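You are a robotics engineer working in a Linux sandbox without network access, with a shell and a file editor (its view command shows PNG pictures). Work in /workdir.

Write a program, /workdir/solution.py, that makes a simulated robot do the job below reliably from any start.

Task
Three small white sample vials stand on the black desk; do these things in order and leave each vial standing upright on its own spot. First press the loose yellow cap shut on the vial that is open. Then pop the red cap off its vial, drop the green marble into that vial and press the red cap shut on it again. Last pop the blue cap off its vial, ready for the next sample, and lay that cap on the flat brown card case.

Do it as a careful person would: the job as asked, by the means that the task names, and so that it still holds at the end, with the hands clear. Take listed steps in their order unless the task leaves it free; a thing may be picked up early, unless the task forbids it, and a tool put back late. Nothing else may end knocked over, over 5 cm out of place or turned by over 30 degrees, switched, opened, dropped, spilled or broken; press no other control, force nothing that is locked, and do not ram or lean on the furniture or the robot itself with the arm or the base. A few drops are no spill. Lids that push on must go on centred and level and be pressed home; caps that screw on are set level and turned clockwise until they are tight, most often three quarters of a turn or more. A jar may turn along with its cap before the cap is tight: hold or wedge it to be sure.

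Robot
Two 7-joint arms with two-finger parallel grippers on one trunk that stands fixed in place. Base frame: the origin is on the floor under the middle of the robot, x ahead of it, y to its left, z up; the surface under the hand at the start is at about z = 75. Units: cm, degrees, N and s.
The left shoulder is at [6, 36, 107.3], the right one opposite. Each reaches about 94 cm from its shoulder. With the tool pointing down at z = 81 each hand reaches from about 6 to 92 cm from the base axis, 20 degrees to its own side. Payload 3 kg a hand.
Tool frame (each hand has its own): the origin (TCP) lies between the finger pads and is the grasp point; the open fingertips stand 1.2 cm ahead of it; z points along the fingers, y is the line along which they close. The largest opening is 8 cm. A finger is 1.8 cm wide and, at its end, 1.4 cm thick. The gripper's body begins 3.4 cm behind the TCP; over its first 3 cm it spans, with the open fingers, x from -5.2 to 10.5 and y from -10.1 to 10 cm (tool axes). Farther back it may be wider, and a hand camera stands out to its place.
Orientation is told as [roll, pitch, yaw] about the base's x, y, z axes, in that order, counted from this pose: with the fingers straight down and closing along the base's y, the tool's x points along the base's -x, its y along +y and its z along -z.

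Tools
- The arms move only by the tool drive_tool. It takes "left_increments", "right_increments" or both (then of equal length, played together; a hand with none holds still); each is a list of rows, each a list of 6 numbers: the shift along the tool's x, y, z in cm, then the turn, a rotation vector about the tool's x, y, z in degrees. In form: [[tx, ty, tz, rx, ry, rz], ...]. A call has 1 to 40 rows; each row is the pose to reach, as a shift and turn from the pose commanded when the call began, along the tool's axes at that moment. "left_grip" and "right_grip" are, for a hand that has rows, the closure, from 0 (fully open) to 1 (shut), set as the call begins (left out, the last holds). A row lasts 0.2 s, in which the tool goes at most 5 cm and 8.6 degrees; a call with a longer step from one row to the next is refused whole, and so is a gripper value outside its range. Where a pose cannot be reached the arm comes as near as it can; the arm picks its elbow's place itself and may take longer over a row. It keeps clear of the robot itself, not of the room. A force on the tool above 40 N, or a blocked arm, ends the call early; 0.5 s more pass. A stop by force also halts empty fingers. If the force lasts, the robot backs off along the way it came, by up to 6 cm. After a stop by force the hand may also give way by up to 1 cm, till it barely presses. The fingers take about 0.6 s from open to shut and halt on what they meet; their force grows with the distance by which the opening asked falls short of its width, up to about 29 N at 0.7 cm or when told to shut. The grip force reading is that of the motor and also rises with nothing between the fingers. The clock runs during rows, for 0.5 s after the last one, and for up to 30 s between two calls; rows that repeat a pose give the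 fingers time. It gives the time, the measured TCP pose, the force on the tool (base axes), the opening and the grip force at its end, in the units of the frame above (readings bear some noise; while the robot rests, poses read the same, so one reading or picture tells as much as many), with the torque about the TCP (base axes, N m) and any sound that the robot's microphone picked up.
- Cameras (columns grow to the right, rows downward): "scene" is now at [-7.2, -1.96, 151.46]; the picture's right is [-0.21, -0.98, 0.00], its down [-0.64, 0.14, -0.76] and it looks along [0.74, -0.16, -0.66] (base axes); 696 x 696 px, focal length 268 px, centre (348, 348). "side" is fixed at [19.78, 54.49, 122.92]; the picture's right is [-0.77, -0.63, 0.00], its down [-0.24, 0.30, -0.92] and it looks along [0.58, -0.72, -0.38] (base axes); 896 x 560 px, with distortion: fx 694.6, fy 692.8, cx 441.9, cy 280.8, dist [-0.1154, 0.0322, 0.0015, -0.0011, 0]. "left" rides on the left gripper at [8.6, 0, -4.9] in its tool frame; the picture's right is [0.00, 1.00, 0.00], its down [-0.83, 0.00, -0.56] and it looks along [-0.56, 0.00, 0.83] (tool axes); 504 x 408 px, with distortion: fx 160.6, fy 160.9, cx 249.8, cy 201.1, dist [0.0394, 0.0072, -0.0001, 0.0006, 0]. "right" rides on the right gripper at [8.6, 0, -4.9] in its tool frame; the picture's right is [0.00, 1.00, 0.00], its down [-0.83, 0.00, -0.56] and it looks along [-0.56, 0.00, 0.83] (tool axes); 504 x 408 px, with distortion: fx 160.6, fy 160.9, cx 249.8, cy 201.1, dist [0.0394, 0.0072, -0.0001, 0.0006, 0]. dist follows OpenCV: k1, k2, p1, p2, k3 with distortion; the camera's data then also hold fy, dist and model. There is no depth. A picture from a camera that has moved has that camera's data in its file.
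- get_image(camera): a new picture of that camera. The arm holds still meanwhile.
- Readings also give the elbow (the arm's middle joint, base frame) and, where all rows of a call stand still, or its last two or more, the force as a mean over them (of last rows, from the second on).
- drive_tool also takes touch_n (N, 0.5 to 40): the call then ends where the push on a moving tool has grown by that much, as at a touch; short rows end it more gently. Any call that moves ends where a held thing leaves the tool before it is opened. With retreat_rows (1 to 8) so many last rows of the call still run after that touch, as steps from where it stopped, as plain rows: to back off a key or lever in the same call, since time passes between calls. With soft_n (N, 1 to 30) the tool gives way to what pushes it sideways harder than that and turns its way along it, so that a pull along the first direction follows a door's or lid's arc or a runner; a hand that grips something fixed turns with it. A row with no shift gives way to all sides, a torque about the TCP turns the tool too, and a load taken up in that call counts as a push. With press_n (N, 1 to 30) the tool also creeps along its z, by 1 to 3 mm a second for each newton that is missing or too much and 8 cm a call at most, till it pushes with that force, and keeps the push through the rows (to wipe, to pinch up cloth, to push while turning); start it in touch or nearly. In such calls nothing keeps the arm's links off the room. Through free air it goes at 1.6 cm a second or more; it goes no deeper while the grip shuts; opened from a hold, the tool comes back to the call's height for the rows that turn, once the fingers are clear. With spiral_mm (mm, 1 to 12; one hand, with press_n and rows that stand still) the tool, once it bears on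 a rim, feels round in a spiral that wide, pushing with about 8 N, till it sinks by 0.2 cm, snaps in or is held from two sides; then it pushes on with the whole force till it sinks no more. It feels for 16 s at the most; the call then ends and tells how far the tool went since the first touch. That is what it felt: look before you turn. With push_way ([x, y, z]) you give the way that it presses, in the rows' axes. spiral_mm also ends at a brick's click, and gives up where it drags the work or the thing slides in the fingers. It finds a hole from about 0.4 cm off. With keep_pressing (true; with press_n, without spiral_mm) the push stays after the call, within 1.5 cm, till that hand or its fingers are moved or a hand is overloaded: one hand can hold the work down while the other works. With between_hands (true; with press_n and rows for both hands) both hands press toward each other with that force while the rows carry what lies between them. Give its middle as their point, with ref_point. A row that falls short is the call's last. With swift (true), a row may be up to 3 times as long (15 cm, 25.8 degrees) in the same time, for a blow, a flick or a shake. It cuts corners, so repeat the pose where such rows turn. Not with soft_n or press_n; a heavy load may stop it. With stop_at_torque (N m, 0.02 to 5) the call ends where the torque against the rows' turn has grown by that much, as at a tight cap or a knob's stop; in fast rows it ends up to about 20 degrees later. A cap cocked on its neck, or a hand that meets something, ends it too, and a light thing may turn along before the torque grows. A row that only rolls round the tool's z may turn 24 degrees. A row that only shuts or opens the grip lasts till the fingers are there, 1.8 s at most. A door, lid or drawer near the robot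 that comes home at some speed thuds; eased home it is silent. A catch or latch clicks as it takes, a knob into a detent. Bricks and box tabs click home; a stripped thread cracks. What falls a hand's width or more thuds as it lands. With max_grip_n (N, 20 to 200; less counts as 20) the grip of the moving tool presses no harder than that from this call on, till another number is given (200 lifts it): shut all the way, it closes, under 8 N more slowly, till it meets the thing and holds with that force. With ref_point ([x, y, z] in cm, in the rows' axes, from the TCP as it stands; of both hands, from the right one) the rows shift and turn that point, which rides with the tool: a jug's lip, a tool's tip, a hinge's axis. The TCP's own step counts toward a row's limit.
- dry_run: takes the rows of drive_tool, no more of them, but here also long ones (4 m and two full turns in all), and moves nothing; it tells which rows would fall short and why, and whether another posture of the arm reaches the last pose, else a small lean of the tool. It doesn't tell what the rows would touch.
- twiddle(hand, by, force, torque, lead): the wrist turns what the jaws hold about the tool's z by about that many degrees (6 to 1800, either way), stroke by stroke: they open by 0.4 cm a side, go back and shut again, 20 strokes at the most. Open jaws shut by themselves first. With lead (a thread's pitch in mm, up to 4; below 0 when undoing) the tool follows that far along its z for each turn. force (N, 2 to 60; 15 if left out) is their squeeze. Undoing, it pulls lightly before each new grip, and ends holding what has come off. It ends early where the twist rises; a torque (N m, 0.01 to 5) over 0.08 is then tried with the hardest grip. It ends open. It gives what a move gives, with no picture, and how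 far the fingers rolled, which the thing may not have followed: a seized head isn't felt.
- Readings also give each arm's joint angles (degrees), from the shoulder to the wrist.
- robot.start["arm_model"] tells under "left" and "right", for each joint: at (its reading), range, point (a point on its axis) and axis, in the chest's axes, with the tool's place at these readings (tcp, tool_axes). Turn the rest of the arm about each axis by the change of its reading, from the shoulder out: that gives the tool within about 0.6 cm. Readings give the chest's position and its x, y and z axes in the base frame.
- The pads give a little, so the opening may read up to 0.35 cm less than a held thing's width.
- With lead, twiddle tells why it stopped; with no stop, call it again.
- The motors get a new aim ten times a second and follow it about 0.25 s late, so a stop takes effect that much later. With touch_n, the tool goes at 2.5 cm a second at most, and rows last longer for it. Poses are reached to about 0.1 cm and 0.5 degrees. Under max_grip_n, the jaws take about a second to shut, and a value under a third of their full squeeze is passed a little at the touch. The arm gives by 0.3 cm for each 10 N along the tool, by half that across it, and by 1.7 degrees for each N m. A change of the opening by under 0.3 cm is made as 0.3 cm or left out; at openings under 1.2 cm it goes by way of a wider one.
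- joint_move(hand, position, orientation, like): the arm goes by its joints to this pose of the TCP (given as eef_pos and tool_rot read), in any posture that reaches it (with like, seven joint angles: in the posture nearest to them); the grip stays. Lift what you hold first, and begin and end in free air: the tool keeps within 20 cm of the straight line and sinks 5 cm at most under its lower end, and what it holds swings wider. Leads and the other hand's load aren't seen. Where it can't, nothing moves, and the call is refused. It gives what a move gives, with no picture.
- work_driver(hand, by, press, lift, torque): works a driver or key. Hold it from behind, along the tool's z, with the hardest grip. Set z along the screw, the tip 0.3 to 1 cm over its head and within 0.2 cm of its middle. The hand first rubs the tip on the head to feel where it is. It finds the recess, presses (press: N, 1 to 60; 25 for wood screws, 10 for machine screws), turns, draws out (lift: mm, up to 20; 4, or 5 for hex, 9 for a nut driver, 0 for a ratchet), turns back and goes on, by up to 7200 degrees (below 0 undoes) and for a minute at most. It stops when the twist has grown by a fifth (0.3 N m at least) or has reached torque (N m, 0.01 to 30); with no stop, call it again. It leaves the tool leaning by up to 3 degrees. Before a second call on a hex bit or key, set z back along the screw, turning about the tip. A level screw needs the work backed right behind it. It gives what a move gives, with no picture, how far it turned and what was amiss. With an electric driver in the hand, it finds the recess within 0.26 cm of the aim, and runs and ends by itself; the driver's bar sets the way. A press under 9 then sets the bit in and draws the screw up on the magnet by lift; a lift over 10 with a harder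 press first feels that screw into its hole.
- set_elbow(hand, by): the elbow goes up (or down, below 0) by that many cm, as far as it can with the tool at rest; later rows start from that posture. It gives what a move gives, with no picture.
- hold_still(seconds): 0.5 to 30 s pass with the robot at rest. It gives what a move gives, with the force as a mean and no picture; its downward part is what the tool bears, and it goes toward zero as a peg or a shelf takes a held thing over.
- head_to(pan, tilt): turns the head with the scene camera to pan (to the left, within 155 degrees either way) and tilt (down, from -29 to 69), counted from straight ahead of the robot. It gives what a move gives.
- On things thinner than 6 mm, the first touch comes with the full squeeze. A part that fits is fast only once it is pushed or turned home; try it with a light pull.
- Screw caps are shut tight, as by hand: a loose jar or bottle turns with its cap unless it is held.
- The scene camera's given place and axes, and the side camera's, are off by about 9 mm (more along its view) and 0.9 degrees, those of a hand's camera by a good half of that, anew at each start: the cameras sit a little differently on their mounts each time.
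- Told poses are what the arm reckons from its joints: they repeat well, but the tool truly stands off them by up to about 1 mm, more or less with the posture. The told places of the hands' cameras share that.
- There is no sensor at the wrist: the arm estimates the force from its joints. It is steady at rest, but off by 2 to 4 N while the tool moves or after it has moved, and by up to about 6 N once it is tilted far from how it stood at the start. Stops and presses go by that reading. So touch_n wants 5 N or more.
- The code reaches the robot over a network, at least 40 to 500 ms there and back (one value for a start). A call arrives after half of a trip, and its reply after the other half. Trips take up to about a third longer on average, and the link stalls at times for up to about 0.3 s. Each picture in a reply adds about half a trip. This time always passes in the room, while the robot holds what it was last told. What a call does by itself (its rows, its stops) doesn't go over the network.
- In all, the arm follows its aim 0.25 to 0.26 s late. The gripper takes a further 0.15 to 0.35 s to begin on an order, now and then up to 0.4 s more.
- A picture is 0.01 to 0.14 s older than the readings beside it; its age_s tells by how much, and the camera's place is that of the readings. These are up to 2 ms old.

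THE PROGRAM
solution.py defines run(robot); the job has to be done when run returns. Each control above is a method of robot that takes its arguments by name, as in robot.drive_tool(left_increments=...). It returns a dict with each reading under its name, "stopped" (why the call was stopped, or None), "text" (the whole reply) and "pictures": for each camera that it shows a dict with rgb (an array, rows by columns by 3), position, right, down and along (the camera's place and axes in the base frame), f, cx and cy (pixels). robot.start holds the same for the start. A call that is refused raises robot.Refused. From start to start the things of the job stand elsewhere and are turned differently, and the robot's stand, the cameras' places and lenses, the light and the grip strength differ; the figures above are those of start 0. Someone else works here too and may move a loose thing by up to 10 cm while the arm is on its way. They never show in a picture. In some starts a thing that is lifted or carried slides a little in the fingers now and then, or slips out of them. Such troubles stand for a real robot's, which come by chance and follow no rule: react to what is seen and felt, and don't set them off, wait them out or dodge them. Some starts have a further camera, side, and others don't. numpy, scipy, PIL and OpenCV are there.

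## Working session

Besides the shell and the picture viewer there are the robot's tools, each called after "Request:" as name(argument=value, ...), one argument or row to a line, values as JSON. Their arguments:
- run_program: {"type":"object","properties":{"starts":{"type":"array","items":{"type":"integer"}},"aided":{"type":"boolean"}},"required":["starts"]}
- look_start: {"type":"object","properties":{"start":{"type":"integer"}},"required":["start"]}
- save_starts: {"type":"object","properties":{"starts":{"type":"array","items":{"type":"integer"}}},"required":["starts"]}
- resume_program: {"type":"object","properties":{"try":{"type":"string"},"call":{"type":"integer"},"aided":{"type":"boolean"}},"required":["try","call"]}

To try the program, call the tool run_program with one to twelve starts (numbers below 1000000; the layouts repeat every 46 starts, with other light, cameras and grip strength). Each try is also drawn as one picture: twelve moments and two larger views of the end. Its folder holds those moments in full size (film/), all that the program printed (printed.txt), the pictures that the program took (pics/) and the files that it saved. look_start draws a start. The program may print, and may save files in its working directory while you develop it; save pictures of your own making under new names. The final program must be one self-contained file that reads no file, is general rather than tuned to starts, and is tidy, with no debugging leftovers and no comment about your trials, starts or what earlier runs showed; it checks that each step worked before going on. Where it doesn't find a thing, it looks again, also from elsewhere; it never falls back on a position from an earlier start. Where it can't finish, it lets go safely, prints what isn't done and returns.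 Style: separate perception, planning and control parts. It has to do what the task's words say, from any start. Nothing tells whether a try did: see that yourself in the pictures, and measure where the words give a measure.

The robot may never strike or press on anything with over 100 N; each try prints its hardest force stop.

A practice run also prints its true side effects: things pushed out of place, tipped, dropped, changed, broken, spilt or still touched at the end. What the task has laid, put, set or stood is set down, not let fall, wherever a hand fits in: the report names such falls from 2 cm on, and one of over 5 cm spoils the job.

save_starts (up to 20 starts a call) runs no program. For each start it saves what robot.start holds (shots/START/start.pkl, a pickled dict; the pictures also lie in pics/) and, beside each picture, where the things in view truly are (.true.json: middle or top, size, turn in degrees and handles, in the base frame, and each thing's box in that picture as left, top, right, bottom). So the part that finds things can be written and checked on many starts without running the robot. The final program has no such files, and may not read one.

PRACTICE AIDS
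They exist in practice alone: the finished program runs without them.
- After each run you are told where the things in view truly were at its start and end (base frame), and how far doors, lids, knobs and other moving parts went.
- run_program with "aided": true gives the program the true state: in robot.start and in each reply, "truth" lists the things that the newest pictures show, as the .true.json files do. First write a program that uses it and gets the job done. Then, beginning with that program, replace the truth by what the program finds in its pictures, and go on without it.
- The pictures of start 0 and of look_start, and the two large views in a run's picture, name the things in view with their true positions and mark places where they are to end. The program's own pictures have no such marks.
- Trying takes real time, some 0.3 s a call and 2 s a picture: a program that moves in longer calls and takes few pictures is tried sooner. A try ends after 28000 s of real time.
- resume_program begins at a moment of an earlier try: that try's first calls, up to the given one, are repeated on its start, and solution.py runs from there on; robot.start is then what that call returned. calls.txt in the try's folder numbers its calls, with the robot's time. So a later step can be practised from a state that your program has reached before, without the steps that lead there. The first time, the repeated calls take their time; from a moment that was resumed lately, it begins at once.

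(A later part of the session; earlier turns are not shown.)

```bash
cd /workdir && cat src/p2_vision.py
```

```text
# ======================================================================================
# Perception
# ======================================================================================

# ---- pictures ----

def mounted(told, mount):
    """A camera's true pose from its told one and its mount's error: a shift, then a rotation vector."""
    return Pose(told.position + told.rotation @ mount[:3], told.rotation @ turn(mount[3:]))


def hit_plane(origins, rays, height):
    """Where falling rays reach a height."""
    return origins + rays * ((height - origins[..., 2]) / np.minimum(rays[..., 2], -1e-3))[..., None]


class View:
    """A picture and the geometry of its camera."""

    def __init__(self, source, picture, mount):
        self.source = source
        self.rgb = picture["rgb"].astype(np.float32)
        self.told = Pose(picture["position"], np.column_stack([picture["right"], picture["down"], picture["along"]]))
        self.camera = mounted(self.told, mount)
        self.focus = np.array([picture["f"], picture.get("fy", picture["f"])])
        self.centre = np.array([picture["cx"], picture["cy"]])
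        self.distortion = picture.get("dist", np.zeros(5))

    def distort(self, slopes):
        (k1, k2, p1, p2, k3), x, y = self.distortion, slopes[..., 0], slopes[..., 1]
        square = np.minimum(x * x + y * y, 5.0)
        radial = 1 + square * (k1 + square * (k2 + square * k3))
        return np.stack([x * radial + 2 * p1 * x * y + p2 * (square + 2 * x * x),
                         y * radial + 2 * p2 * x * y + p1 * (square + 2 * y * y)], axis=-1)

    def project(self, points):
        local = (points - self.camera.position) @ self.camera.rotation
        slopes = np.where(local[..., 2:] > 0, local[..., :2] / np.maximum(local[..., 2:], 1e-3), 9.0)
        return self.distort(np.clip(slopes, -9, 9)) * self.focus + self.centre

    def on_plane(self, pixel, height):
        """The point at a height that the pixel shows."""
        wanted = slopes = (pixel - self.centre) / self.focus
        for _ in range(10):
            slopes = slopes + 0.7 * (wanted - self.distort(slopes))
        return hit_plane(self.camera.position, self.camera.rotation @ np.append(slopes, 1.0), height)

    def resolution(self, point):
        """The size of a pixel at a point."""
        return np.linalg.norm(point - self.camera.position) / self.focus[0]


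def sample(image, pixels):
    """A one-channel image's values at the pixels; NaN outside it."""
    return map_coordinates(image, pixels.reshape(-1, 2).T[::-1], order=1, cval=np.nan).reshape(pixels.shape[:-1])


# ---- coloured things, by their outlines ----

HUES = {"yellow cap": 51.0, "red cap": -1.0, "blue cap": 219.0, "marble": 124.0}
NORMALS = heading(np.arange(0.0, 360.0, 10.0))[:, :2]
CIRCLE = heading(np.arange(0.0, 360.0, 15.0))
OUTLINES = {    # points on the surfaces, about the centres
    "cap": np.vstack([CIRCLE * radius + UP * height for radius, height in ((1.26, -0.45), (1.28, 0.3), (1.15, 0.45))]),
    "marble": np.vstack([0.8 * (CIRCLE * np.cos(angle) + UP * np.sin(angle)) for angle in np.linspace(-1.5, 1.5, 13)]),
}

Finding = namedtuple("Finding", "centre merit yaw", defaults=[None])


def chroma(rgb, hue):
    """The colours' strength along a hue and across it."""
    angles = np.radians(hue - np.array([0, 120, 240], np.float32))
    return rgb @ np.cos(angles), rgb @ np.sin(angles)


def hue_mask(rgb, hue, spread, saturation):
    along, across = chroma(rgb, hue)
    return ((along > saturation * rgb.max(axis=-1) + 2.5) & (np.abs(across) < spread * along + 1.5)).astype(np.uint8)


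def patches(view, hue):
    """For each patch of the hue, how far it extends in the picture along each of the NORMALS.

    A thing tints what is round it and has shaded sides, so patches are cut out at several strengths of colour.
    """
    smooth = cv2.GaussianBlur(view.rgb, (0, 0), 0.7)
    mask, strength, found = hue_mask(smooth, hue, 0.3, 0.2), chroma(smooth, hue)[0], []
    for least in (0, 7, 14, 28):
        for border in cv2.findContours(mask & (strength > least), cv2.RETR_EXTERNAL, cv2.CHAIN_APPROX_NONE)[0]:
            if 8 <= cv2.contourArea(border) <= 12000:
                extents = sharp_extents(strength, border[:, 0].astype(float))
                if all(np.abs(extents - known).max() > 0.7 for known in found):
                    found.append(extents)
    return found


def sharp_extents(strength, border):
    """A patch's extents to a fraction of a pixel: where its colour fades fastest near its rough border."""
    reach = border @ NORMALS.T
    nearness = np.exp(3 * (reach - reach.max(axis=0)))
    tips = nearness.T @ border / nearness.sum(axis=0)[:, None]
    offsets = np.arange(-2.5, 2.6, 0.25)
    profiles = np.nan_to_num(sample(strength, tips[:, None] + offsets[:, None] * NORMALS[:, None]))
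    fading = np.maximum(profiles[:, :-1] - profiles[:, 1:], 1e-3) ** 2
    return np.sum(tips * NORMALS, axis=1) + fading @ (offsets[:-1] + 0.125) / fading.sum(axis=1)


def patch_centre(extents):
    return 2 * extents @ NORMALS / len(NORMALS)


def fit_outline(view, extents, outline, height):
    """Fit a shape whose centre is at a known height to a patch, part of which may be hidden.

    The merit is the share of the shape's outline that the patch bears out, less where the patch overflows it.
    """
    pixel = patch_centre(extents)
    design = np.column_stack([NORMALS, np.ones(len(NORMALS))])
    for leeway in (4.0, 2.0, 1.5, 1.0, 1.0, 1.0):
        expected = (view.project(view.on_plane(pixel, height) + outline) @ NORMALS.T).max(axis=0)
        tolerance, excess = 0.3 + 0.025 * expected.mean(), extents - expected
        weights = 1 / (1 + (np.minimum(excess, 0) / (leeway * tolerance)) ** 2)
        step = np.linalg.lstsq(np.vstack([design * weights[:, None], [0, 0, 2]]), np.append(excess * weights, 0),
                               rcond=None)[0]
        pixel = pixel + step[:2]
    errors = (excess - NORMALS @ step[:2] - np.clip(step[2], -tolerance, tolerance)) / tolerance
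    return Finding(view.on_plane(pixel, height), np.mean(np.exp(-errors ** 2 / 4) - (errors > 3)))


def find_coloured(view, name, rests):
    """Every way in which a patch could show the thing. A rest is a height of its centre, its outline and its yaw."""
    findings = []
    for extents in patches(view, HUES[name]):
        for height, outline, yaw in rests:
            radius = extents.mean() * view.resolution(view.on_plane(patch_centre(extents), height))
            if 0.4 < radius / shape_of(name).radius < 2.0:
                findings.append(fit_outline(view, extents, outline, height)._replace(yaw=yaw))
    return findings


def green_inside(view, mouth):
    """Whether something green lies in the vial with this mouth, judged against the white of its rim."""
    smooth = cv2.GaussianBlur(view.rgb, (0, 0), 1.0)
    greenness = (smooth[..., 1] - (smooth[..., 0] + smooth[..., 2]) / 2) / (smooth.mean(axis=2) + 8)
    *inside, rim = sample(greenness, view.project(mouth + np.multiply.outer([0.25, 0.5, 0.75, RIM_RADIUS], CIRCLE)))
    return np.percentile(inside, 88) - np.median(rim) > 0.12


# ---- the card case and the mouth of a vial, by the contrast along their edges ----

RIM_RADIUS = 1.1


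def own_hand_mask(view):
    """Where the picture of a hand's camera shows that hand, with its fingers wide open."""
    mask = np.zeros(view.rgb.shape[:2], np.uint8)
    rotation = view.told.rotation @ CAMERA_AXES.T
    for part in PALM[:2] + shanks(FULL_OPENING) + pads(FULL_OPENING):
        points = (box_edges([part._replace(half=part.half + 0.3)]) - CAMERA_SEAT) @ rotation.T + view.told.position
        cv2.fillConvexPoly(mask, cv2.convexHull(np.clip(view.project(points), -2000, 2000).astype(np.int32)), 1)
    return mask > 0


def top_view(images, points):
    """The median of what the images, each with its view, show at the points; NaN where none sees them steeply."""
    layers = []
    for view, image in images:
        sight = view.camera.position - points
        steep = sight[..., 2] > 0.5 * np.linalg.norm(sight, axis=-1)
        layers.append(np.where(steep, sample(image, view.project(points)), np.nan))
    return np.ma.median(np.ma.masked_invalid(layers), axis=0).filled(np.nan)


def match_templates(images, contrast, around, reach, cell, templates):
    """Slide templates over the level plane round a point; tells the points tried and each template's merit at each.

    A template is a list of probes, each the offsets of a point that should be bright and of two that should be
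    darker. The merit nears 1 when all probes find differences well above the contrast.
    """
    margin, size = int(np.abs(templates).max() / cell) + 2, 2 * int(reach / cell) + 1
    ticks = cell * (np.arange(size + 2 * margin) - size // 2 - margin)
    points = around + np.stack(np.meshgrid(ticks, ticks, [0.0], indexing="ij"), axis=-1)[:, :, 0]
    plan = top_view(images, points) / contrast
    merits = np.zeros((len(templates), size, size), np.float32)
    for merit, probes in zip(merits, np.rint(templates[..., :2] / cell).astype(int) + margin):
        for probe in probes:
            bright, *flanks = (plan[i:i + size, j:j + size] for i, j in probe)
            merit += np.nan_to_num(np.tanh(bright - np.maximum(*flanks))) / len(probes)
    return points[margin:-margin, margin:-margin].reshape(-1, 3), merits.reshape(len(templates), -1)


def rim_template(flank):
    return (CIRCLE[:, None] * (RIM_RADIUS + np.array([[0.0], [-flank], [flank]])))[None]


def find_rim(view, around, reach):
    """The best finding of an open vial, by the bright ring of its mouth, round a point at the height of that."""
    images = [(view, np.log(cv2.GaussianBlur(view.rgb.mean(axis=2), (0, 0), 0.5) + 8))]
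    flank = np.clip(2.2 * view.resolution(around), 0.25, 0.5)
    points, merits = match_templates(images, 0.08, around, reach, 0.12, rim_template(flank))
    finer, sharpness = match_templates(images, 3.0, points[merits.argmax()], 0.4, 0.02, rim_template(0.7 * flank))
    return Finding(finer[sharpness.argmax()] - UP * SHAPES["vial"].height / 2, merits.max())


def card_templates(yaws):
    sides = [(sign * np.eye(3)[axis], np.eye(3)[1 - axis]) for axis in (0, 1) for sign in (-1, 1)]
    probes = np.array([[(normal + step * along) * CARD_SIZE / 2 + normal * flank for flank in (-0.55, 0.65, 1.1)]
                       for normal, along in sides for step in np.linspace(-0.8, 0.8, 7)])
    return np.array([probes @ turn([0, 0, yaw]).T for yaw in yaws])


def warmth(view):
    smooth = cv2.GaussianBlur(view.rgb, (0, 0), 1.2)
    return np.clip((smooth[..., 0] - smooth[..., 2]) / (smooth.mean(axis=2) + 8), -0.3, 0.7)


def find_card(views, around, reach):
    """The best finding of the card case, a rectangle of a warmer colour than the desk, round a point at its height."""
    images = [(view, np.where(own_hand_mask(view), np.nan, warmth(view))) for view in views]
    yaws = np.arange(0.0, 180.0, 10.0)
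    points, merits = match_templates(images, 0.04, around, reach, 0.3, card_templates(yaws))
    template, index = np.unravel_index(merits.argmax(), merits.shape)
    yaws = yaws[template] + np.arange(-12.0, 12.1, 2.0)
    points, sharpness = match_templates(images, 0.15, points[index], 0.9, 0.1, card_templates(yaws))
    weights = softmax(sharpness / 0.01)
    return Finding(weights.sum(axis=0) @ points, merits.max(), weights.sum(axis=1) @ yaws)


def card_merit(view, centre, yaw):
    """How well one picture bears out that the card case lies as given."""
    return match_templates([(view, warmth(view))], 0.04, centre, 0.4, 0.15, card_templates([yaw]))[1].max()


# ---- tall things, by their colour from many sides ----

def tablet_mask(view, slack):
    """1 where the picture shows the blue of the tablet and its stand, widened by some pixels; dim mirrorings are 0."""
    smooth = cv2.GaussianBlur(view.rgb, (0, 0), 1.0)
    mask = hue_mask(smooth, 208.0, 0.45, 0.35) & (chroma(smooth, 208.0)[0] > 0.07 * np.percentile(smooth, 97))
    return cv2.dilate(mask, np.ones((2 * slack + 1,) * 2, np.uint8)).astype(np.float32)


def carve_tablet(views, middle, height):
    """Points on the hull of the tablet: of the space over the desk that looks blue from wherever it is seen.

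    A picture counts against a place only where it is bright enough to tell, or else half.
    """
    cell = 0.8
    ticks = [np.arange(-48.0, 48.1, cell)] * 2 + [np.arange(0.6, height, cell)]
    cells = np.indices([len(tick) for tick in ticks]).reshape(3, -1).T
    points, ayes, noes = middle + np.column_stack(combinations(*ticks)), np.zeros(len(cells)), np.zeros(len(cells))
    for view in views:
        if view.source in HANDS:
            pixels = view.project(points)
            blue = sample(np.where(own_hand_mask(view), np.nan, tablet_mask(view, 1)), pixels)
            dark = sample(view.rgb.max(axis=2), pixels) < DARK * np.percentile(view.rgb, 97)
            ayes, noes = ayes + (blue >= 0.1), noes + (blue < 0.1) * np.where(dark, 0.5, 1.0)
            cells, points, ayes, noes = (values[noes < 1] for values in (cells, points, ayes, noes))
    for view in views:
        if view.source not in HANDS:
            ayes += 2 * (sample(tablet_mask(view, 3), view.project(points)) > 0.1)
    solid = ayes >= 4 + 6 * noes
    grid = np.zeros([len(tick) for tick in ticks], bool)
    grid[tuple(cells[solid].T)] = True
    parts = label(binary_dilation(grid, iterations=2))[0][tuple(cells[solid].T)]
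    bodies = [points[solid][parts == part] for part in np.unique(parts)]
    return np.vstack([np.zeros((0, 3))] + [hull_points(body, 1.5) for body in bodies
                                           if len(body) > 100 and np.ptp(body[:, 2]) > 2 * SHAPES["vial"].height])


def hull_points(points, spacing):
    """Evenly spread points on the convex hull of the given ones, its corners first."""
    hull = ConvexHull(points, qhull_options="QJ")
    shares = np.array([(a, b, 1 - a - b) for a, b in itertools.product(np.linspace(0, 1, 21), repeat=2) if a + b <= 1])
    spread = np.vstack([points[hull.vertices], (shares @ points[hull.simplices]).reshape(-1, 3)])
    return spread[np.unique(spread // spacing, axis=0, return_index=True)[1]]
DARK=0.12
```

```bash
cd /workdir && cat src/p2_scene.py src/p2_percept.py src/p2_stub.py
```

```text
# ---- what is known ----

Load = namedtuple("Load", "name centre lean")   # a held thing: centre in the tool frame, lean that makes it level


class Scene:
    """What is known of the desk and the things on it."""

    TALL_RADIUS = 1.0
    UNMAPPED_HEIGHT = 22.0    # the hands stay this far over the desk until they have seen what stands on it

    def __init__(self):
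        self.desk = DESK_HEIGHT
        self.places = {}                # the centre of each thing that is known to rest somewhere
        self.yaws = {}                  # how the card case is turned, and the axis of a cap that stands on its edge
        self.tracks = {}                # the sightings of each thing since it last moved
        self.last_places = {}           # where each thing was when it was lost from view
        self.loads = dict.fromkeys(HANDS)
        self.shut = {"red", "blue"}     # the colours of the caps that sit on their vials
        self.homes = {}                 # the places before any thing was handled
        self.tall = np.zeros((0, 3))    # points of tall things nearby

    @property
    def floor(self):
        return self.desk + (0.0 if self.homes else self.UNMAPPED_HEIGHT)

    def ground(self):
        """Where things are and were, so where the desk is free of furniture."""
        return np.array([*self.homes.values(), *self.places.values()] or [[WORKING_REACH, 0.0, self.desk]])

    def middle(self):
        return np.append((self.ground().min(axis=0) + self.ground().max(axis=0))[:2] / 2, self.desk)

    def rise(self, name):
        """The height of a thing's centre over what it rests on."""
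        return shape_of(name).radius if name in self.yaws else shape_of(name).height / 2

    def top(self, name):
        return self.places[name] + UP * shape_of(name).height / 2

    def forget(self, name):
        if name in self.places:
            self.last_places[name] = self.places[name]
        for record in (self.places, self.yaws, self.tracks):
            record.pop(name, None)

    def expect(self, name, centre):
        self.forget(name)
        self.places[name] = centre

    def seat_cap(self, colour):
        self.shut.add(colour)
        self.expect(f"{colour} cap", self.top(f"{colour} vial") + UP * SHAPES["cap"].height / 2)

    def over_vial(self, point, vial):
        return vial in self.places and np.linalg.norm((point - self.places[vial]) * LEVEL) < SHAPES["vial"].radius

    def over_card(self, point, inset=0.0):
        return "card" in self.places and all(
            np.abs((point - self.places["card"]) @ turn([0, 0, self.yaws["card"]]))[:2] < CARD_SIZE[:2] / 2 - inset)

    def in_vial(self, name, vial):
        return name in self.places and self.over_vial(self.places[name], vial)

    def on_card(self, name):
        return (name in self.places and name not in self.yaws
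                and self.over_card(self.places[name], shape_of(name).radius / 2))


Sighting = namedtuple("Sighting", "source told ray height")    # the ray is in the camera's frame


class Eyes:
    """Keeps the scene up to date from the pictures, and gauges from them how the cameras sit on their mounts."""

    MOUNT_SPREADS = {"left": 0.5, "right": 0.5, "scene": 0.9}    # in cm and in degrees
    MERITS = {"cap": (0.45, 0.75), "marble": (0.45, 0.8), "vial": (0.35, 0.7), "card": (0.5, 0.92)}
    CLOSE = 20.0      # the latest sighting from within this distance counts alone
    RANGE = 30.0      # how far from the middle of the things one is looked for
    STRAY = 12.0      # how far from its last place a thing is looked for

    def __init__(self, robot):
        self.robot, self.scene = robot, Scene()
        self.mounts = {source: np.zeros(6) for source in self.MOUNT_SPREADS}
        self.landmarks = []    # every track that a coloured thing has had
        self.overviews = []    # the pictures from which the room is mapped

    def glance(self):
        """Get a first idea of where the things are, from the pictures of the start."""
        pictures = self.robot.start["pictures"]
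        self.overviews = [(source, pictures[source]) for source in self.mounts if source in pictures]
        for source, picture in self.overviews:
            if source in HANDS or not self.scene.places:
                self.absorb(View(source, picture, self.mounts[source]))

    def look(self, hand, pose):
        """Take a picture with the hand, which is at the pose; tells the names of the things seen."""
        return self.digest(hand, pose, self.robot.get_image(camera=hand)["pictures"][hand])

    def digest(self, hand, pose, picture):
        if not self.scene.homes:
            self.overviews.append((hand, picture))
        seen = self.absorb(View(hand, picture, self.mounts[hand]))
        if self.scene.loads[hand]:
            self.gauge_load(View(hand, picture, self.mounts[hand]), pose)
        return seen

    # ---- finding the things ----

    def absorb(self, view):
        scene = self.scene
        held = [load.name for load in self.scene.loads.values() if load]
        names = ["card"] * bool(scene.places) + [f"{colour} vial" for colour in COLOURS if colour not in scene.shut]
        seen = {name for name in [*names, *HUES] if name not in held and self.note(view, name)}
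        self.calibrate()
        for name, track in scene.tracks.items():
            points, weights = self.track_points(track, self.mounts)
            close = name != "card" and np.linalg.norm(points[-1] - track[-1].told.position) < self.CLOSE
            scene.places[name] = points[-1] if close else np.average(points, axis=0, weights=weights ** 2)
        for colour in scene.shut:
            if f"{colour} cap" in scene.places:
                drop = (SHAPES["cap"].height + SHAPES["vial"].height) / 2
                scene.expect(f"{colour} vial", scene.places[f"{colour} cap"] - UP * drop)
        return seen

    def findings(self, view, name):
        scene, expected = self.scene, self.scene.places.get(name)
        if name in HUES:
            return self.coloured_findings(view, name)
        if not scene.places:
            return []
        around, reach = (scene.middle(), self.RANGE) if expected is None else (expected, self.STRAY)
        return (find_card if name == "card" else find_rim)(view, np.append(around[:2], scene.desk), reach, expected)

    def coloured_findings(self, view, name):
        """Findings of a cap or the marble on each thing that it could rest on."""
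        scene, shape, outline = self.scene, shape_of(name), OUTLINES[name.split()[-1]]
        vials = [f"{colour} vial" for colour in COLOURS if colour not in scene.shut and f"{colour} vial" in scene.places]
        vial_top = scene.desk + SHAPES["vial"].height
        if name.split()[0] in scene.shut:
            return find_coloured(view, name, [(vial_top + shape.height / 2, outline, None)])
        findings = []
        if name == "marble":
            findings += [Finding(scene.places[vial] - 0.8 * UP, 1.0) for vial in vials
                         if vial in scene.tracks and scene.tracks[vial][-1].told is view.told
                         and green_inside(view, scene.top(vial))]
        stands = [(shape.height / 2, outline, None)]
        if name != "marble":
            stands += [(shape.radius, outline @ (turn([0, 0, yaw]) @ turn([0, 90, 0])).T, yaw)
                       for yaw in np.arange(0.0, 180.0, 12.0)]
        supports = [(scene.desk, lambda point: not scene.over_card(point)),
                    (scene.desk + CARD_SIZE[2], scene.over_card),
                    (vial_top, lambda point: any(scene.over_vial(point, vial) for vial in vials))]
        for level, bears in supports:
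            rests = [(level + rise, points, yaw) for rise, points, yaw in stands]
            findings += [finding for finding in find_coloured(view, name, rests) if bears(finding.centre)]
        return findings

    def note(self, view, name):
        """Add the most credible finding of a thing to its track, or begin a new one; tells if there was any."""
        scene = self.scene
        in_place, elsewhere = self.MERITS[name.split()[-1]]
        gate = 0.9 if scene.homes else 3.0
        options = []
        for finding in self.findings(view, name):
            stays = name in scene.places and np.linalg.norm(finding.centre - scene.places[name]) < gate
            credit = finding.merit - (in_place if stays else elsewhere)
            if credit > 0 and (not scene.places or np.linalg.norm(finding.centre - scene.middle()) < 1.5 * self.RANGE):
                options.append((credit - 0.1 * (name in HUES and finding.yaw is not None), stays, finding))
        if not options:
            return False
        _, stays, finding = max(options, key=lambda option: option[0])
        if not stays or name not in scene.tracks:
            scene.tracks[name] = []
            if name in HUES:
                self.landmarks.append(scene.tracks[name])
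        ray = (finding.centre - view.camera.position) @ view.camera.rotation
        scene.tracks[name].append(Sighting(view.source, view.told, ray, finding.centre[2]))
        scene.places[name] = finding.centre
        scene.yaws.pop(name, None)
        if finding.yaw is not None:
            scene.yaws[name] = finding.yaw
        return True

    def gauge_load(self, view, pose):
        """Measure where the thing that the hand holds sits between its fingers."""
        load = self.scene.loads[view.source]
        expected = pose.position + pose.rotation @ load.centre
        tilt = Rotation.from_rotvec((lean_of(pose.rotation) - load.lean) * -pose.rotation[:, 1], degrees=True)
        rest = (expected[2], tilt.apply(OUTLINES[load.name.split()[-1]]), None)
        findings = [finding for finding in find_coloured(view, load.name, [rest])
                    if finding.merit > 0.5 and np.linalg.norm(finding.centre - expected) < 1.2]
        if findings:
            centre = max(findings, key=lambda finding: finding.merit).centre
            self.scene.loads[view.source] = load._replace(centre=(centre - pose.position) @ pose.rotation)

    # ---- gauging the cameras ----

    @staticmethod
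    def track_points(track, mounts):
        """Where each sighting puts the thing, and the inverse of how far off that may be."""
        turns = {source: turn(mount[3:]) for source, mount in mounts.items()}
        origins = np.array([told.position + told.rotation @ mounts[source][:3] for source, told, _, _ in track])
        rays = np.array([told.rotation @ turns[source] @ ray for source, told, ray, _ in track])
        points = hit_plane(origins, rays, np.array([sighting.height for sighting in track]))
        return points, 1 / (0.04 + 0.002 * np.sum(rays ** 2, axis=1) / np.abs(rays[:, 2]))

    def calibrate(self):
        """Find the mounts' errors under which the sightings of each resting thing agree best."""
        spreads = np.repeat(list(self.MOUNT_SPREADS.values()), 6)

        def disagreement(values):
            mounts, parts = dict(zip(self.mounts, values.reshape(-1, 6))), [values / spreads]
            for track in self.landmarks:
                if len(track) > 1:
                    points, weights = self.track_points(track, mounts)
                    parts.append((points - np.average(points, axis=0, weights=weights ** 2))[:, :2].T * weights)
            return np.concatenate(parts, axis=None)

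        fit = least_squares(disagreement, np.concatenate(list(self.mounts.values())), loss="soft_l1", max_nfev=20)
        self.mounts = dict(zip(self.mounts, fit.x.reshape(-1, 6)))

    # ---- the room ----

    def map_tall_things(self):
        views = [View(source, picture, self.mounts[source]) for source, picture in self.overviews]
        self.scene.tall = carve_tablet(views, self.scene.middle(), self.scene.UNMAPPED_HEIGHT)
class Eyes:
    """DEV: truth instead of pictures."""
    def __init__(self, robot):
        self.robot, self.scene, self.tablet, self.log = robot, Scene(), None, []
        self.lids = None; self.lastp = {}

    def take(self, truth, skip=None):
        seen = set(); sc = self.scene; got = {}
        lids = [np.array(t['centre']) for t in truth if t['name'] == 'sample vial lid']
        vials = [np.array(t['centre']) for t in truth if t['name'] == 'sample vial']
        if not self.lastp:
            lids.sort(key=lambda c: c[1]); vials.sort(key=lambda c: c[1])
            for c, v in zip(('yellow', 'blue', 'red'), vials): self.lastp[c + ' vial'] = v
            for l in lids:
                c = 'yellow' if l[2] < 77 else min(('red', 'blue'), key=lambda c: np.linalg.norm(self.lastp[c + ' vial'] - l))
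                self.lastp[c + ' cap'] = l
            assert len(self.lastp) == 6
        from scipy.optimize import linear_sum_assignment
        for kind, L in (('vial', vials), ('cap', lids)):
            if not L: continue
            C = np.array([[np.linalg.norm(self.lastp[f'{c} {kind}'] - l) ** .5 for c in COLOURS] for l in L])
            for i, j in zip(*linear_sum_assignment(C)): got[f'{COLOURS[j]} {kind}'] = L[i]
        for t in truth:
            if t['name'] == 'marble': got['marble'] = np.array(t['centre'])
            if t['name'] == 'card case': got['card'] = np.array(t['centre']); sc.yaws['card'] = t['yaw']
            if t['name'] == 'tablet' and self.tablet is None: self.tablet = np.array(t['centre'])
        self.lastp.update(got)
        for n, c in got.items():
            if n in skip: continue
            sc.places[n] = c; seen.add(n)
        return seen, got

    def glance(self):
        self.held = {}
        self.take(self.robot.start['truth'], ())

    def look(self, hand, pose):
        r = self.robot.get_image(camera=hand); load = self.scene.loads[hand]
        if load: self.lastp[load.name] = pose.position + pose.rotation @ load.centre
        seen, got = self.take(r['truth'], [l.name for l in self.scene.loads.values() if l])
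        if load and load.name in got: self.scene.loads[hand] = load._replace(centre=(got[load.name] - pose.position) @ pose.rotation)
        return seen

    def map_tall_things(self):
        o = self.tablet - [50.1, -26.8, 85.1]; w = np.array([.515, .857, 0]); n = np.array([.857, -.515, 0]); t = np.radians(22)
        up = UP * np.cos(t) + n * np.sin(t); c = np.array([50.1, -26.8, 85.3]) + o - 0.5 * n
        self.scene.tall = np.array([c + a * w + b * up + k * n for a in np.linspace(-12.9, 12.9, 14) for b in np.linspace(-9.8, 9.8, 10) for k in (-.6, .6)])
```

```bash
cd /workdir && cat src/p3_plan.py
```

```text
# ======================================================================================
# Planning
# ======================================================================================

Stance = namedtuple("Stance", "hand pose joints")

FINGER_ROOM = 2.0     # by how much the open fingers are wider than what they take
TIP_GAP = 0.12        # between the fingertips and what a thing stands on
HOVER = 6.5           # height over a grip from which the hand comes down
LIFT = 2.5            # height over its seat at which a load is carried off and brought in
PEEK = 3.5            # how far a load stands back from its goal so that the camera sees both
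BACK_OFF = 5.0        # distance from which the hand that holds a vial slides in


def opening_for(name):
    return 2 * shape_of(name).radius + FINGER_ROOM


def level_lean(lean, axis):
    """The lean at which a thing lies level that was gripped at this lean, lying flat or (with an axis) on its edge."""
    return lean if axis is None else lean - 90 * np.sign(lean - 10)


def same_axis(first, second):
    """Whether two findings of a thing both have it flat, or both on its edge and turned alike."""
    return first is second or None not in (first, second) and abs((first - second + 90) % 180 - 90) < 15


def pinch(foot, facing, lean, outreach=0.0):
    """Poses that take a thing with the lowest part of the pads, just over the point that it stands on."""
    angle = np.radians(np.abs(lean))
    reach = 0.7 * np.sign(lean) * np.maximum(1.2 * np.sin(angle) - 0.9 * np.cos(angle), 0) + outreach
    rise = tip_drop(lean) + TIP_GAP
    return Pose(foot - heading(facing) * reach[:, None] + UP * rise[:, None], attitude(facing, lean))


def resting_pose(load, foot, rotation):
    """The tool pose(s) at which the load, or else the fingers, just touch down with the load over the foot point."""
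    shape, lean, offset = shape_of(load.name), lean_of(rotation), rotation @ load.centre
    tilt = np.radians(np.abs(lean - load.lean)) * (load.name != "marble")
    rise = np.maximum(shape.height / 2 * np.cos(tilt) + shape.radius * np.sin(tilt) - offset[..., 2], tip_drop(lean))
    return Pose(foot - offset * LEVEL + np.multiply.outer(rise, UP), rotation)


def delivery_detours(rotation):
    """Shifts from where a load touches down: to right above it, and to where it stands back from there."""
    return [UP * LIFT, UP * LIFT - PEEK * ahead_of(rotation)]


def balls(centres, radius, comfort):
    """Obstacles as rows of centre, radius and the gap that is comfortable."""
    return np.column_stack([centres, np.broadcast_to(radius, len(centres)), np.full(len(centres), comfort)])


def cylinder_balls(centre, shape):
    core = min(shape.radius, shape.height / 2)
    axis = centre + np.outer(np.linspace(-1, 1, 4) * (shape.height / 2 - core), UP)
    rim = centre + UP * (shape.height / 2 - 0.2) + heading(np.arange(0, 360, 45)) * (shape.radius - 0.2)
    return np.vstack([balls(axis, core, 2.0), balls(rim, 0.3, 2.0)])


def card_points(centre, yaw, inset, spacing):
    """A grid of points over the card case, at the height of the given centre."""
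    ticks = [np.linspace(-half, half, 2 * int(np.ceil(half / spacing)) + 1) for half in CARD_SIZE[:2] / 2 - inset]
    across, lengthwise = combinations(*ticks)
    return centre + np.outer(across, heading(yaw)) + np.outer(lengthwise, heading(yaw + 90))


def outside(hull, points):
    """How far the points lie outside a hull on the floor plan."""
    return (points[..., :2] @ hull.equations[:, :2].T + hull.equations[:, 2]).max(axis=-1)


def unease(gap, comfort):
    """Cost of passing something at a gap: nothing from the comfortable gap on, endless at a touch."""
    return np.where(gap > 0.2, 2 * np.maximum(comfort / np.maximum(gap, 0.2) - 1, 0) ** 2, np.inf)


def tilt_cost(tilt):
    return np.where(np.abs(tilt) < 32, (tilt / 16) ** 2, np.inf)


class Planner:
    """Chooses hands, attitudes and routes that keep clear of the desk, the things and the other arm."""

    SWINGS = np.concatenate([np.arange(-12.0, 13.0, 3.0), np.arange(18.0, 343.0, 12.0)])
    GRIP_LEANS = np.array([-24.0, -12.0, 0.0, 12.0, 24.0, 33.0, 40.0, 46.0, 51.0])
    HOLD_LEANS = np.array([52.0, 58.0])
    PULL_LEANS = np.array([58.0, 64.0, 70.0])
    HOLD_OFFSET = (0.6, 2.7)    # the TCP stands this far behind a held vial's axis and over the desk
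    CRUISE_HEIGHTS = (2.5, 4.5, 6.5, 8.0, 10.0, 13.0)
    TURNING_COST = 0.025        # for each degree that a joint turns while the hand carries something
    PALM_CORNERS = box_corners(PALM)

    def __init__(self, arms, scene, postures):
        self.arms, self.scene, self.postures = arms, scene, postures
        self.shunned = []    # tool poses at which something went wrong

    # ---- what is in the way ----

    def obstacles(self, *ignored):
        """The things on the desk but the ignored ones."""
        parts = [balls(self.scene.tall, self.scene.TALL_RADIUS, 3.5)]
        for name, centre in self.scene.places.items():
            if name == "card":
                parts.append(balls(card_points(centre - 0.4 * UP, self.scene.yaws[name], 0.6, 1.0), 1.0, 1.0))
            elif name not in ignored:
                parts.append(cylinder_balls(centre, shape_of(name)))
        return np.vstack(parts)

    def arm_balls(self, hand):
        arm, joints = self.arms[hand], self.postures[hand]
        pose = arm.pose(joints)
        shell = box_edges(hand_boxes(4.0), 2.5) @ pose.rotation.T + pose.position
        return np.vstack([balls(shell, 0.5, 2.0), balls(arm.links(joints[None])[0], arm.LINK_RADII, 2.0)])

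    def outline(self, hand, joints):
        """Points that span the floor plan of the palm, then of the wrist, then of the rest of the arm."""
        arm = self.arms[hand]
        poses = arm.forward(joints)[0]
        rims = arm.links(joints)[:, :, None] + arm.LINK_RADII[:, None, None] * heading(np.arange(0, 360, 45))
        return (self.PALM_CORNERS @ poses.rotation.transpose(0, 2, 1) + poses.position[:, None],
                rims[:, :2].reshape(len(joints), -1, 3), rims[:, 2:].reshape(len(joints), -1, 3))

    def known_ground(self, *more):
        """The floor plan between the shoulders and the things that were seen; furniture may stand beyond it."""
        shoulders = [arm.shoulder for arm in self.arms.values()]
        return ConvexHull(np.vstack([shoulders, self.scene.ground(), self.scene.tall, *more])[:, :2])

    def risk(self, hand, joints, poses, boxes, obstacles, caution=1.0):
        """Cost of each posture from its nearness to the obstacles and to the desk."""
        arm = self.arms[hand]
        links = arm.links(joints)
        centres, radii, comfort = obstacles[:, :3], obstacles[:, 3], obstacles[:, 4] * caution
        gaps = np.min([cdist(links[:, k], centres) - radius for k, radius in enumerate(arm.LINK_RADII)], axis=0)
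        near = np.nonzero(cdist(poses.position, centres) < 20 + radii + comfort)
        local = np.einsum("nji,nj->ni", poses.rotation[near[0]], centres[near[1]] - poses.position[near[0]])
        gaps[near] = np.minimum(gaps[near], box_distance(boxes, local))
        palm_height = (poses.rotation[:, 2] @ self.PALM_CORNERS.T).min(axis=1) + poses.position[:, 2]
        wrist_height = (links[..., 2] - arm.LINK_RADII).min(axis=1)
        return (unease(gaps - radii, comfort).max(axis=1, initial=0)
                + unease(palm_height - self.scene.floor, 0.9 * caution)
                + unease(wrist_height - self.scene.floor, 1.2 * caution))

    def rate(self, hand, poses, detours, boxes, obstacles):
        """Cost and posture for each pose; the worst of the pose and its shifts by the detours counts."""
        arm, ground = self.arms[hand], self.known_ground()
        joints, miss = arm.solve(poses)
        costs = np.where(miss < 0.3, 0.0, np.inf)
        for detour in [0.0] + detours:
            usable = np.isfinite(costs)
            if not usable.any():
                break
            moved = Pose((poses.position + detour)[usable], poses.rotation[usable])
            posture, miss = arm.refine(moved, joints[usable], 8)
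            stretch, play = arm.slack(posture)
            strain = np.where(miss < 0.1, 6 * np.exp(-stretch / 0.6) + 4 * np.exp(-play / 6), np.inf)
            exposure = sum(0.4 * np.maximum(outside(ground, part).max(axis=1) - 4, 0)
                           for part in self.outline(hand, posture)[:2])
            costs[usable] = np.maximum(costs[usable],
                                       strain + exposure + self.risk(hand, posture, moved, boxes, obstacles))
        for pose in self.shunned:
            near = np.linalg.norm((poses.position - pose.position) * LEVEL, axis=1) < BACK_OFF + 1
            costs += 3 * (near & (np.sum(poses.rotation * pose.rotation, axis=(1, 2)) > 2.85))
        return costs, joints

    def bearing(self, hand, point):
        """The azimuth of a point from the hand's shoulder."""
        return azimuth_of(point - self.arms[hand].shoulder)

    @staticmethod
    def stance(hand, poses, joints, index):
        return Stance(hand, Pose(poses.position[index], poses.rotation[index]), joints[index])

    @staticmethod
    def cheapest(options, purpose):
        """The plan of the cheapest of the options, which are (cost, plan)."""
        cost, plan = min(options, key=lambda option: option[0])
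        if not np.isfinite(cost):
            raise Setback(f"no way to {purpose}")
        return plan

    # ---- grips ----

    def rate_delivery(self, hand, poses, name):
        """Cost and posture for each pose at which the named thing touches down."""
        return self.rate(hand, poses, delivery_detours(poses.rotation), PALM + shanks(opening_for(name)),
                         self.obstacles(name))

    def pick(self, name, goals, level):
        """The grip on a thing from which the same hand can bring it, level or not, to one of the goals."""
        foot, axis = self.scene.places[name] - UP * self.scene.rise(name), self.scene.yaws.get(name)
        outreaches = [0.0, 0.3] if name == "marble" else [0.0]
        put_swing, put_lean, put_outreach = combinations(self.SWINGS, self.GRIP_LEANS, outreaches)
        options = []
        for hand in HANDS:
            facings = self.bearing(hand, foot) + self.SWINGS if axis is None else [axis, axis + 180]
            facing, lean, outreach = combinations(facings, self.GRIP_LEANS, outreaches)
            grips = pinch(foot, facing, lean, outreach)
            costs, joints = self.rate(hand, grips, [UP * HOVER], hand_boxes(opening_for(name)), self.obstacles(name))
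            tilt = level_lean(lean, axis)[:, None] - put_lean
            tilting = np.where(tilt == 0, 0, np.inf) if level else tilt_cost(tilt)
            onward = np.inf
            for goal in goals:
                puts = pinch(goal, self.bearing(hand, goal) + put_swing, put_lean, put_outreach)
                put_costs, put_joints = self.rate_delivery(hand, puts, name)
                turning = self.TURNING_COST * cdist(joints, put_joints, "chebyshev")
                onward = np.minimum(onward, (put_costs + tilting + turning).min(axis=1))
            costs += onward + ((lean - 38) / 35) ** 2 + 3 * outreach
            options.append((costs.min(), self.stance(hand, grips, joints, costs.argmin())))
        return self.cheapest(options, f"take the {name} to its place")

    def put(self, hand, load, goals, penalties, level=False):
        """The stance that brings a load down, level or not, on one of the goals (foot points), and that goal."""
        leans = [load.lean] + [lean for lean in self.GRIP_LEANS if 3 < abs(lean - load.lean) < 32 and not level]
        index, swing, lean = combinations(np.arange(len(goals)), self.SWINGS, leans)
        poses = resting_pose(load, goals[index], attitude(self.bearing(hand, goals[index]) + swing, lean))
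        costs, joints = self.rate_delivery(hand, poses, load.name)
        turning = self.TURNING_COST * np.abs(joints - self.postures[hand]).max(axis=1)
        costs += penalties[index] + tilt_cost(lean - load.lean) + turning
        best = costs.argmin()
        return self.cheapest([(costs[best], (self.stance(hand, poses, joints, best), goals[index[best]]))],
                             f"put the {load.name} down")

    def pop(self, colour):
        """Stances of the hand that holds a vial and of the one that pulls its cap, facing each other."""
        vial, cap = f"{colour} vial", f"{colour} cap"
        mouth, obstacles = self.scene.top(vial), self.obstacles(vial, cap)
        hold_facing, hold_lean = combinations(np.arange(-180.0, 180.0, 5.0), self.HOLD_LEANS)
        pull_facing, pull_lean = combinations(np.arange(-180.0, 180.0, 5.0), self.PULL_LEANS)
        back, height = self.HOLD_OFFSET
        holds = Pose(mouth - back * heading(hold_facing) + (height - SHAPES["vial"].height) * UP,
                     attitude(hold_facing, hold_lean))
        pulls = pinch(mouth, pull_facing, pull_lean)
        skew = np.abs((pull_facing - hold_facing[:, None]) % 360 - 180)
        crowding, gaps = np.full(skew.shape, np.inf), {}
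        for i, j in zip(*np.nonzero(skew <= 40)):
            key = (hold_lean[i], pull_lean[j], skew[i, j])
            if key not in gaps:
                gaps[key] = self.hand_gap(Pose(holds.position[i], holds.rotation[i]),
                                          Pose(pulls.position[j], pulls.rotation[j]))
            crowding[i, j] = unease(gaps[key], 2.0)
        retreat, boxes, options = -BACK_OFF * heading(hold_facing), hand_boxes(opening_for(cap)), []
        for holder, puller in (HANDS, HANDS[::-1]):
            hold_costs, hold_joints = self.rate(holder, holds, [retreat / 2, retreat, retreat + UP * HOVER],
                                                boxes, obstacles)
            pull_costs, pull_joints = self.rate(puller, pulls, [UP * HOVER], boxes, obstacles)
            costs = hold_costs[:, None] + pull_costs + crowding
            i, j = np.unravel_index(costs.argmin(), costs.shape)
            options.append((costs[i, j], (self.stance(holder, holds, hold_joints, i),
                                          self.stance(puller, pulls, pull_joints, j))))
        return self.cheapest(options, f"get both hands to the {vial}")

    @staticmethod
    def hand_gap(hold, pull):
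        """The least gap between the two hands, pads left out, before and after a cap has come off."""
        boxes = PALM + shanks(opening_for("cap"))
        shell = box_edges(boxes)
        return min(box_distance(boxes, (shell @ a.rotation.T + a.position - b.position) @ b.rotation).min()
                   for raised in (pull, shifted(pull, UP * 1.5)) for a, b in ((hold, raised), (raised, hold)))

    # ---- places to put a thing ----

    def free_spots(self, near):
        """Foot points on the desk among the things, clear of all of them, and what speaks against each."""
        others, things = self.obstacles(), ConvexHull(self.scene.ground()[:, :2])
        east, north = combinations(*[np.arange(-16.0, 16.1, 2.0)] * 2)
        spots = np.column_stack([near[0] + east, near[1] + north, np.full(len(east), self.scene.desk)])
        room = (cdist(spots[:, :2], others[:, :2]) - others[:, 3]).min(axis=1)
        penalties = unease(room - 2.0, 2.5) + unease(1.0 - outside(things, spots), 1.5) + np.hypot(east, north) / 6
        keep = np.argsort(penalties)[:16]
        return spots[keep], penalties[keep]

    def card_spots(self):
        """Foot points on the card case at which a cap lies wholly on it, and what speaks against each."""
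        top = self.scene.places["card"] + UP * CARD_SIZE[2] / 2
        spots = card_points(top, self.scene.yaws["card"], SHAPES["cap"].radius + 0.4, 1.6)
        return spots, np.linalg.norm(spots - top, axis=1) ** 2 / 3

    # ---- free motion ----

    def nearby(self, stance, shift):
        """The stance shifted, in the same kind of posture."""
        pose = shifted(stance.pose, shift)
        joints = self.arms[stance.hand].refine(Pose(pose.position[None], pose.rotation[None]), stance.joints[None], 12)
        return Stance(stance.hand, pose, joints[0][0])

    def parking(self, hand):
        """A stance high up before the shoulder, out of the way of the work."""
        arm = self.arms[hand]
        position = arm.shoulder + [38.0, 5.0 * arm.inward, 2.0]
        joints = arm.solve(Pose(position[None], TOOL_DOWN[None]))[0][0]
        joints[6] = np.clip(self.postures[hand][6], arm.low[6] + 10, arm.high[6] - 10)
        return Stance(hand, arm.pose(joints), joints)

    def viewpoint(self, hand, target, swing, lean, height):
        """A stance from which the hand's camera sees the target. It faces about swing degrees off the arm's line."""
        offsets, backs = combinations(np.arange(-45.0, 46.0, 15.0), np.arange(0.0, 21.0, 4.0))
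        bearing = self.bearing(hand, target)
        rotations = attitude(bearing + swing + offsets, np.full(len(offsets), lean))
        sight = rotations @ SIGHT_LINE
        eyes = target + sight * (height / sight[:, 2:]) - np.outer(backs, heading(bearing))
        poses = Pose(eyes - rotations @ CAMERA_SEAT, rotations)
        costs, joints = self.rate(hand, poses, [], hand_boxes(FULL_OPENING), self.obstacles())
        costs += (offsets / 30) ** 2 + (backs / 8) ** 2
        return self.cheapest([(costs.min(), self.stance(hand, poses, joints, costs.argmin()))], "look at the desk")

    def surroundings(self, hand, opening):
        """The shape of a hand with its load, and all that it must keep off on its way."""
        load = self.scene.loads[hand]
        boxes = hand_boxes(opening) + ([box(load.centre, [0.8 * shape_of(load.name).radius] * 3)] if load else [])
        return boxes, np.vstack([self.obstacles(), self.arm_balls(other(hand))])

    def ferry(self, start, goal, opening):
        """Closely spaced stances that carry the load straight to a stance, as low as is safe; None if there are none."""
        hand, arm, load = goal.hand, self.arms[goal.hand], self.scene.loads[goal.hand]
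        here, poses = self.postures[hand], (start, goal.pose)
        first, last = (pose.position + pose.rotation @ load.centre for pose in poses)
        leans = [lean_of(pose.rotation) for pose in poses]
        swept = arm.forward(np.linspace(here, goal.joints, 30))[0].rotation
        swept[[0, -1]] = start.rotation, goal.pose.rotation
        facings = np.unwrap(azimuth_of(ahead_of(swept)), period=360)[[0, -1]]
        crossing = max(np.linalg.norm((last - first) * LEVEL) / 0.8, np.ptp(facings) / 2.5, np.ptp(leans) / 2.5, 1)
        boxes, obstacles = self.surroundings(hand, opening)
        options = []
        for height in self.CRUISE_HEIGHTS:
            cruise = self.scene.desk + height + shape_of(load.name).height / 2
            knots = np.cumsum([0, abs(cruise - first[2]) + 0.01, crossing, abs(cruise - last[2]) + 0.01])
            steps = np.linspace(0, knots[-1], int(knots[-1]) + 2)[1:]
            part = np.interp(steps, knots, [0, 0, 1, 1])
            centres = first + np.outer(part, last - first)
            centres[:, 2] = np.interp(steps, knots, [first[2], cruise, cruise, last[2]])
            rotations = attitude(np.interp(part, [0, 1], facings), np.interp(part, [0, 1], leans))
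            path = Pose(centres - rotations @ load.centre, rotations)
            joints, miss = arm.refine(path, here + np.outer(part, goal.joints - here), 16)
            smooth = miss.max() < 0.1 and np.abs(np.diff(np.vstack([here, joints]), axis=0)).max() < 12
            cost = np.sum(self.risk(hand, joints, path, boxes, obstacles) + 0.1 * (centres[:, 2] - self.scene.desk))
            if smooth and np.isfinite(cost):
                options.append((cost, [self.stance(hand, path, joints, index) for index in range(len(steps))]))
        return self.cheapest(options, "carry it") if options else None

    def route(self, goal, opening):
        """Postures to pass on the way to a stance, with the joints turning evenly from one to the next.

        The arm keeps off the obstacles, and within the floor plan that its two end postures span.
        """
        hand, arm, here = goal.hand, self.arms[goal.hand], self.postures[goal.hand]
        boxes, obstacles = self.surroundings(hand, opening)
        ground = self.known_ground(*np.concatenate(self.outline(hand, np.array([here, goal.joints])), axis=1))

        def leg_cost(start, end):
            count = int(np.ceil(np.abs(end - start).max() / 3))
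            if count == 0:
                return 0.0
            joints = start + np.outer(np.arange(0.5, count) / count, end - start)
            beyond = np.maximum(outside(ground, np.concatenate(self.outline(hand, joints), axis=1)).max(axis=1), 0)
            risk = self.risk(hand, joints, arm.forward(joints)[0], boxes, obstacles, caution=1.6)
            return np.sum(0.3 + risk + 2 * beyond ** 2)

        def lifts(stance):
            homeward = -heading(self.bearing(hand, stance.pose.position))
            raised = [self.nearby(stance, UP * up + homeward * back).joints
                      for up, back in ((4, 0), (4, 7), (10, 4), (18, 8), (20, 18), (28, 12))]
            return [(joints, leg_cost(stance.joints, joints)) for joints in [stance.joints] + raised]

        pairs = itertools.product(lifts(Stance(hand, arm.pose(here), here)), lifts(goal))
        return self.cheapest([(first + leg_cost(leave, arrive) + last, [leave, arrive, goal.joints])
                              for (leave, first), (arrive, last) in pairs], f"move the {hand} hand")
```

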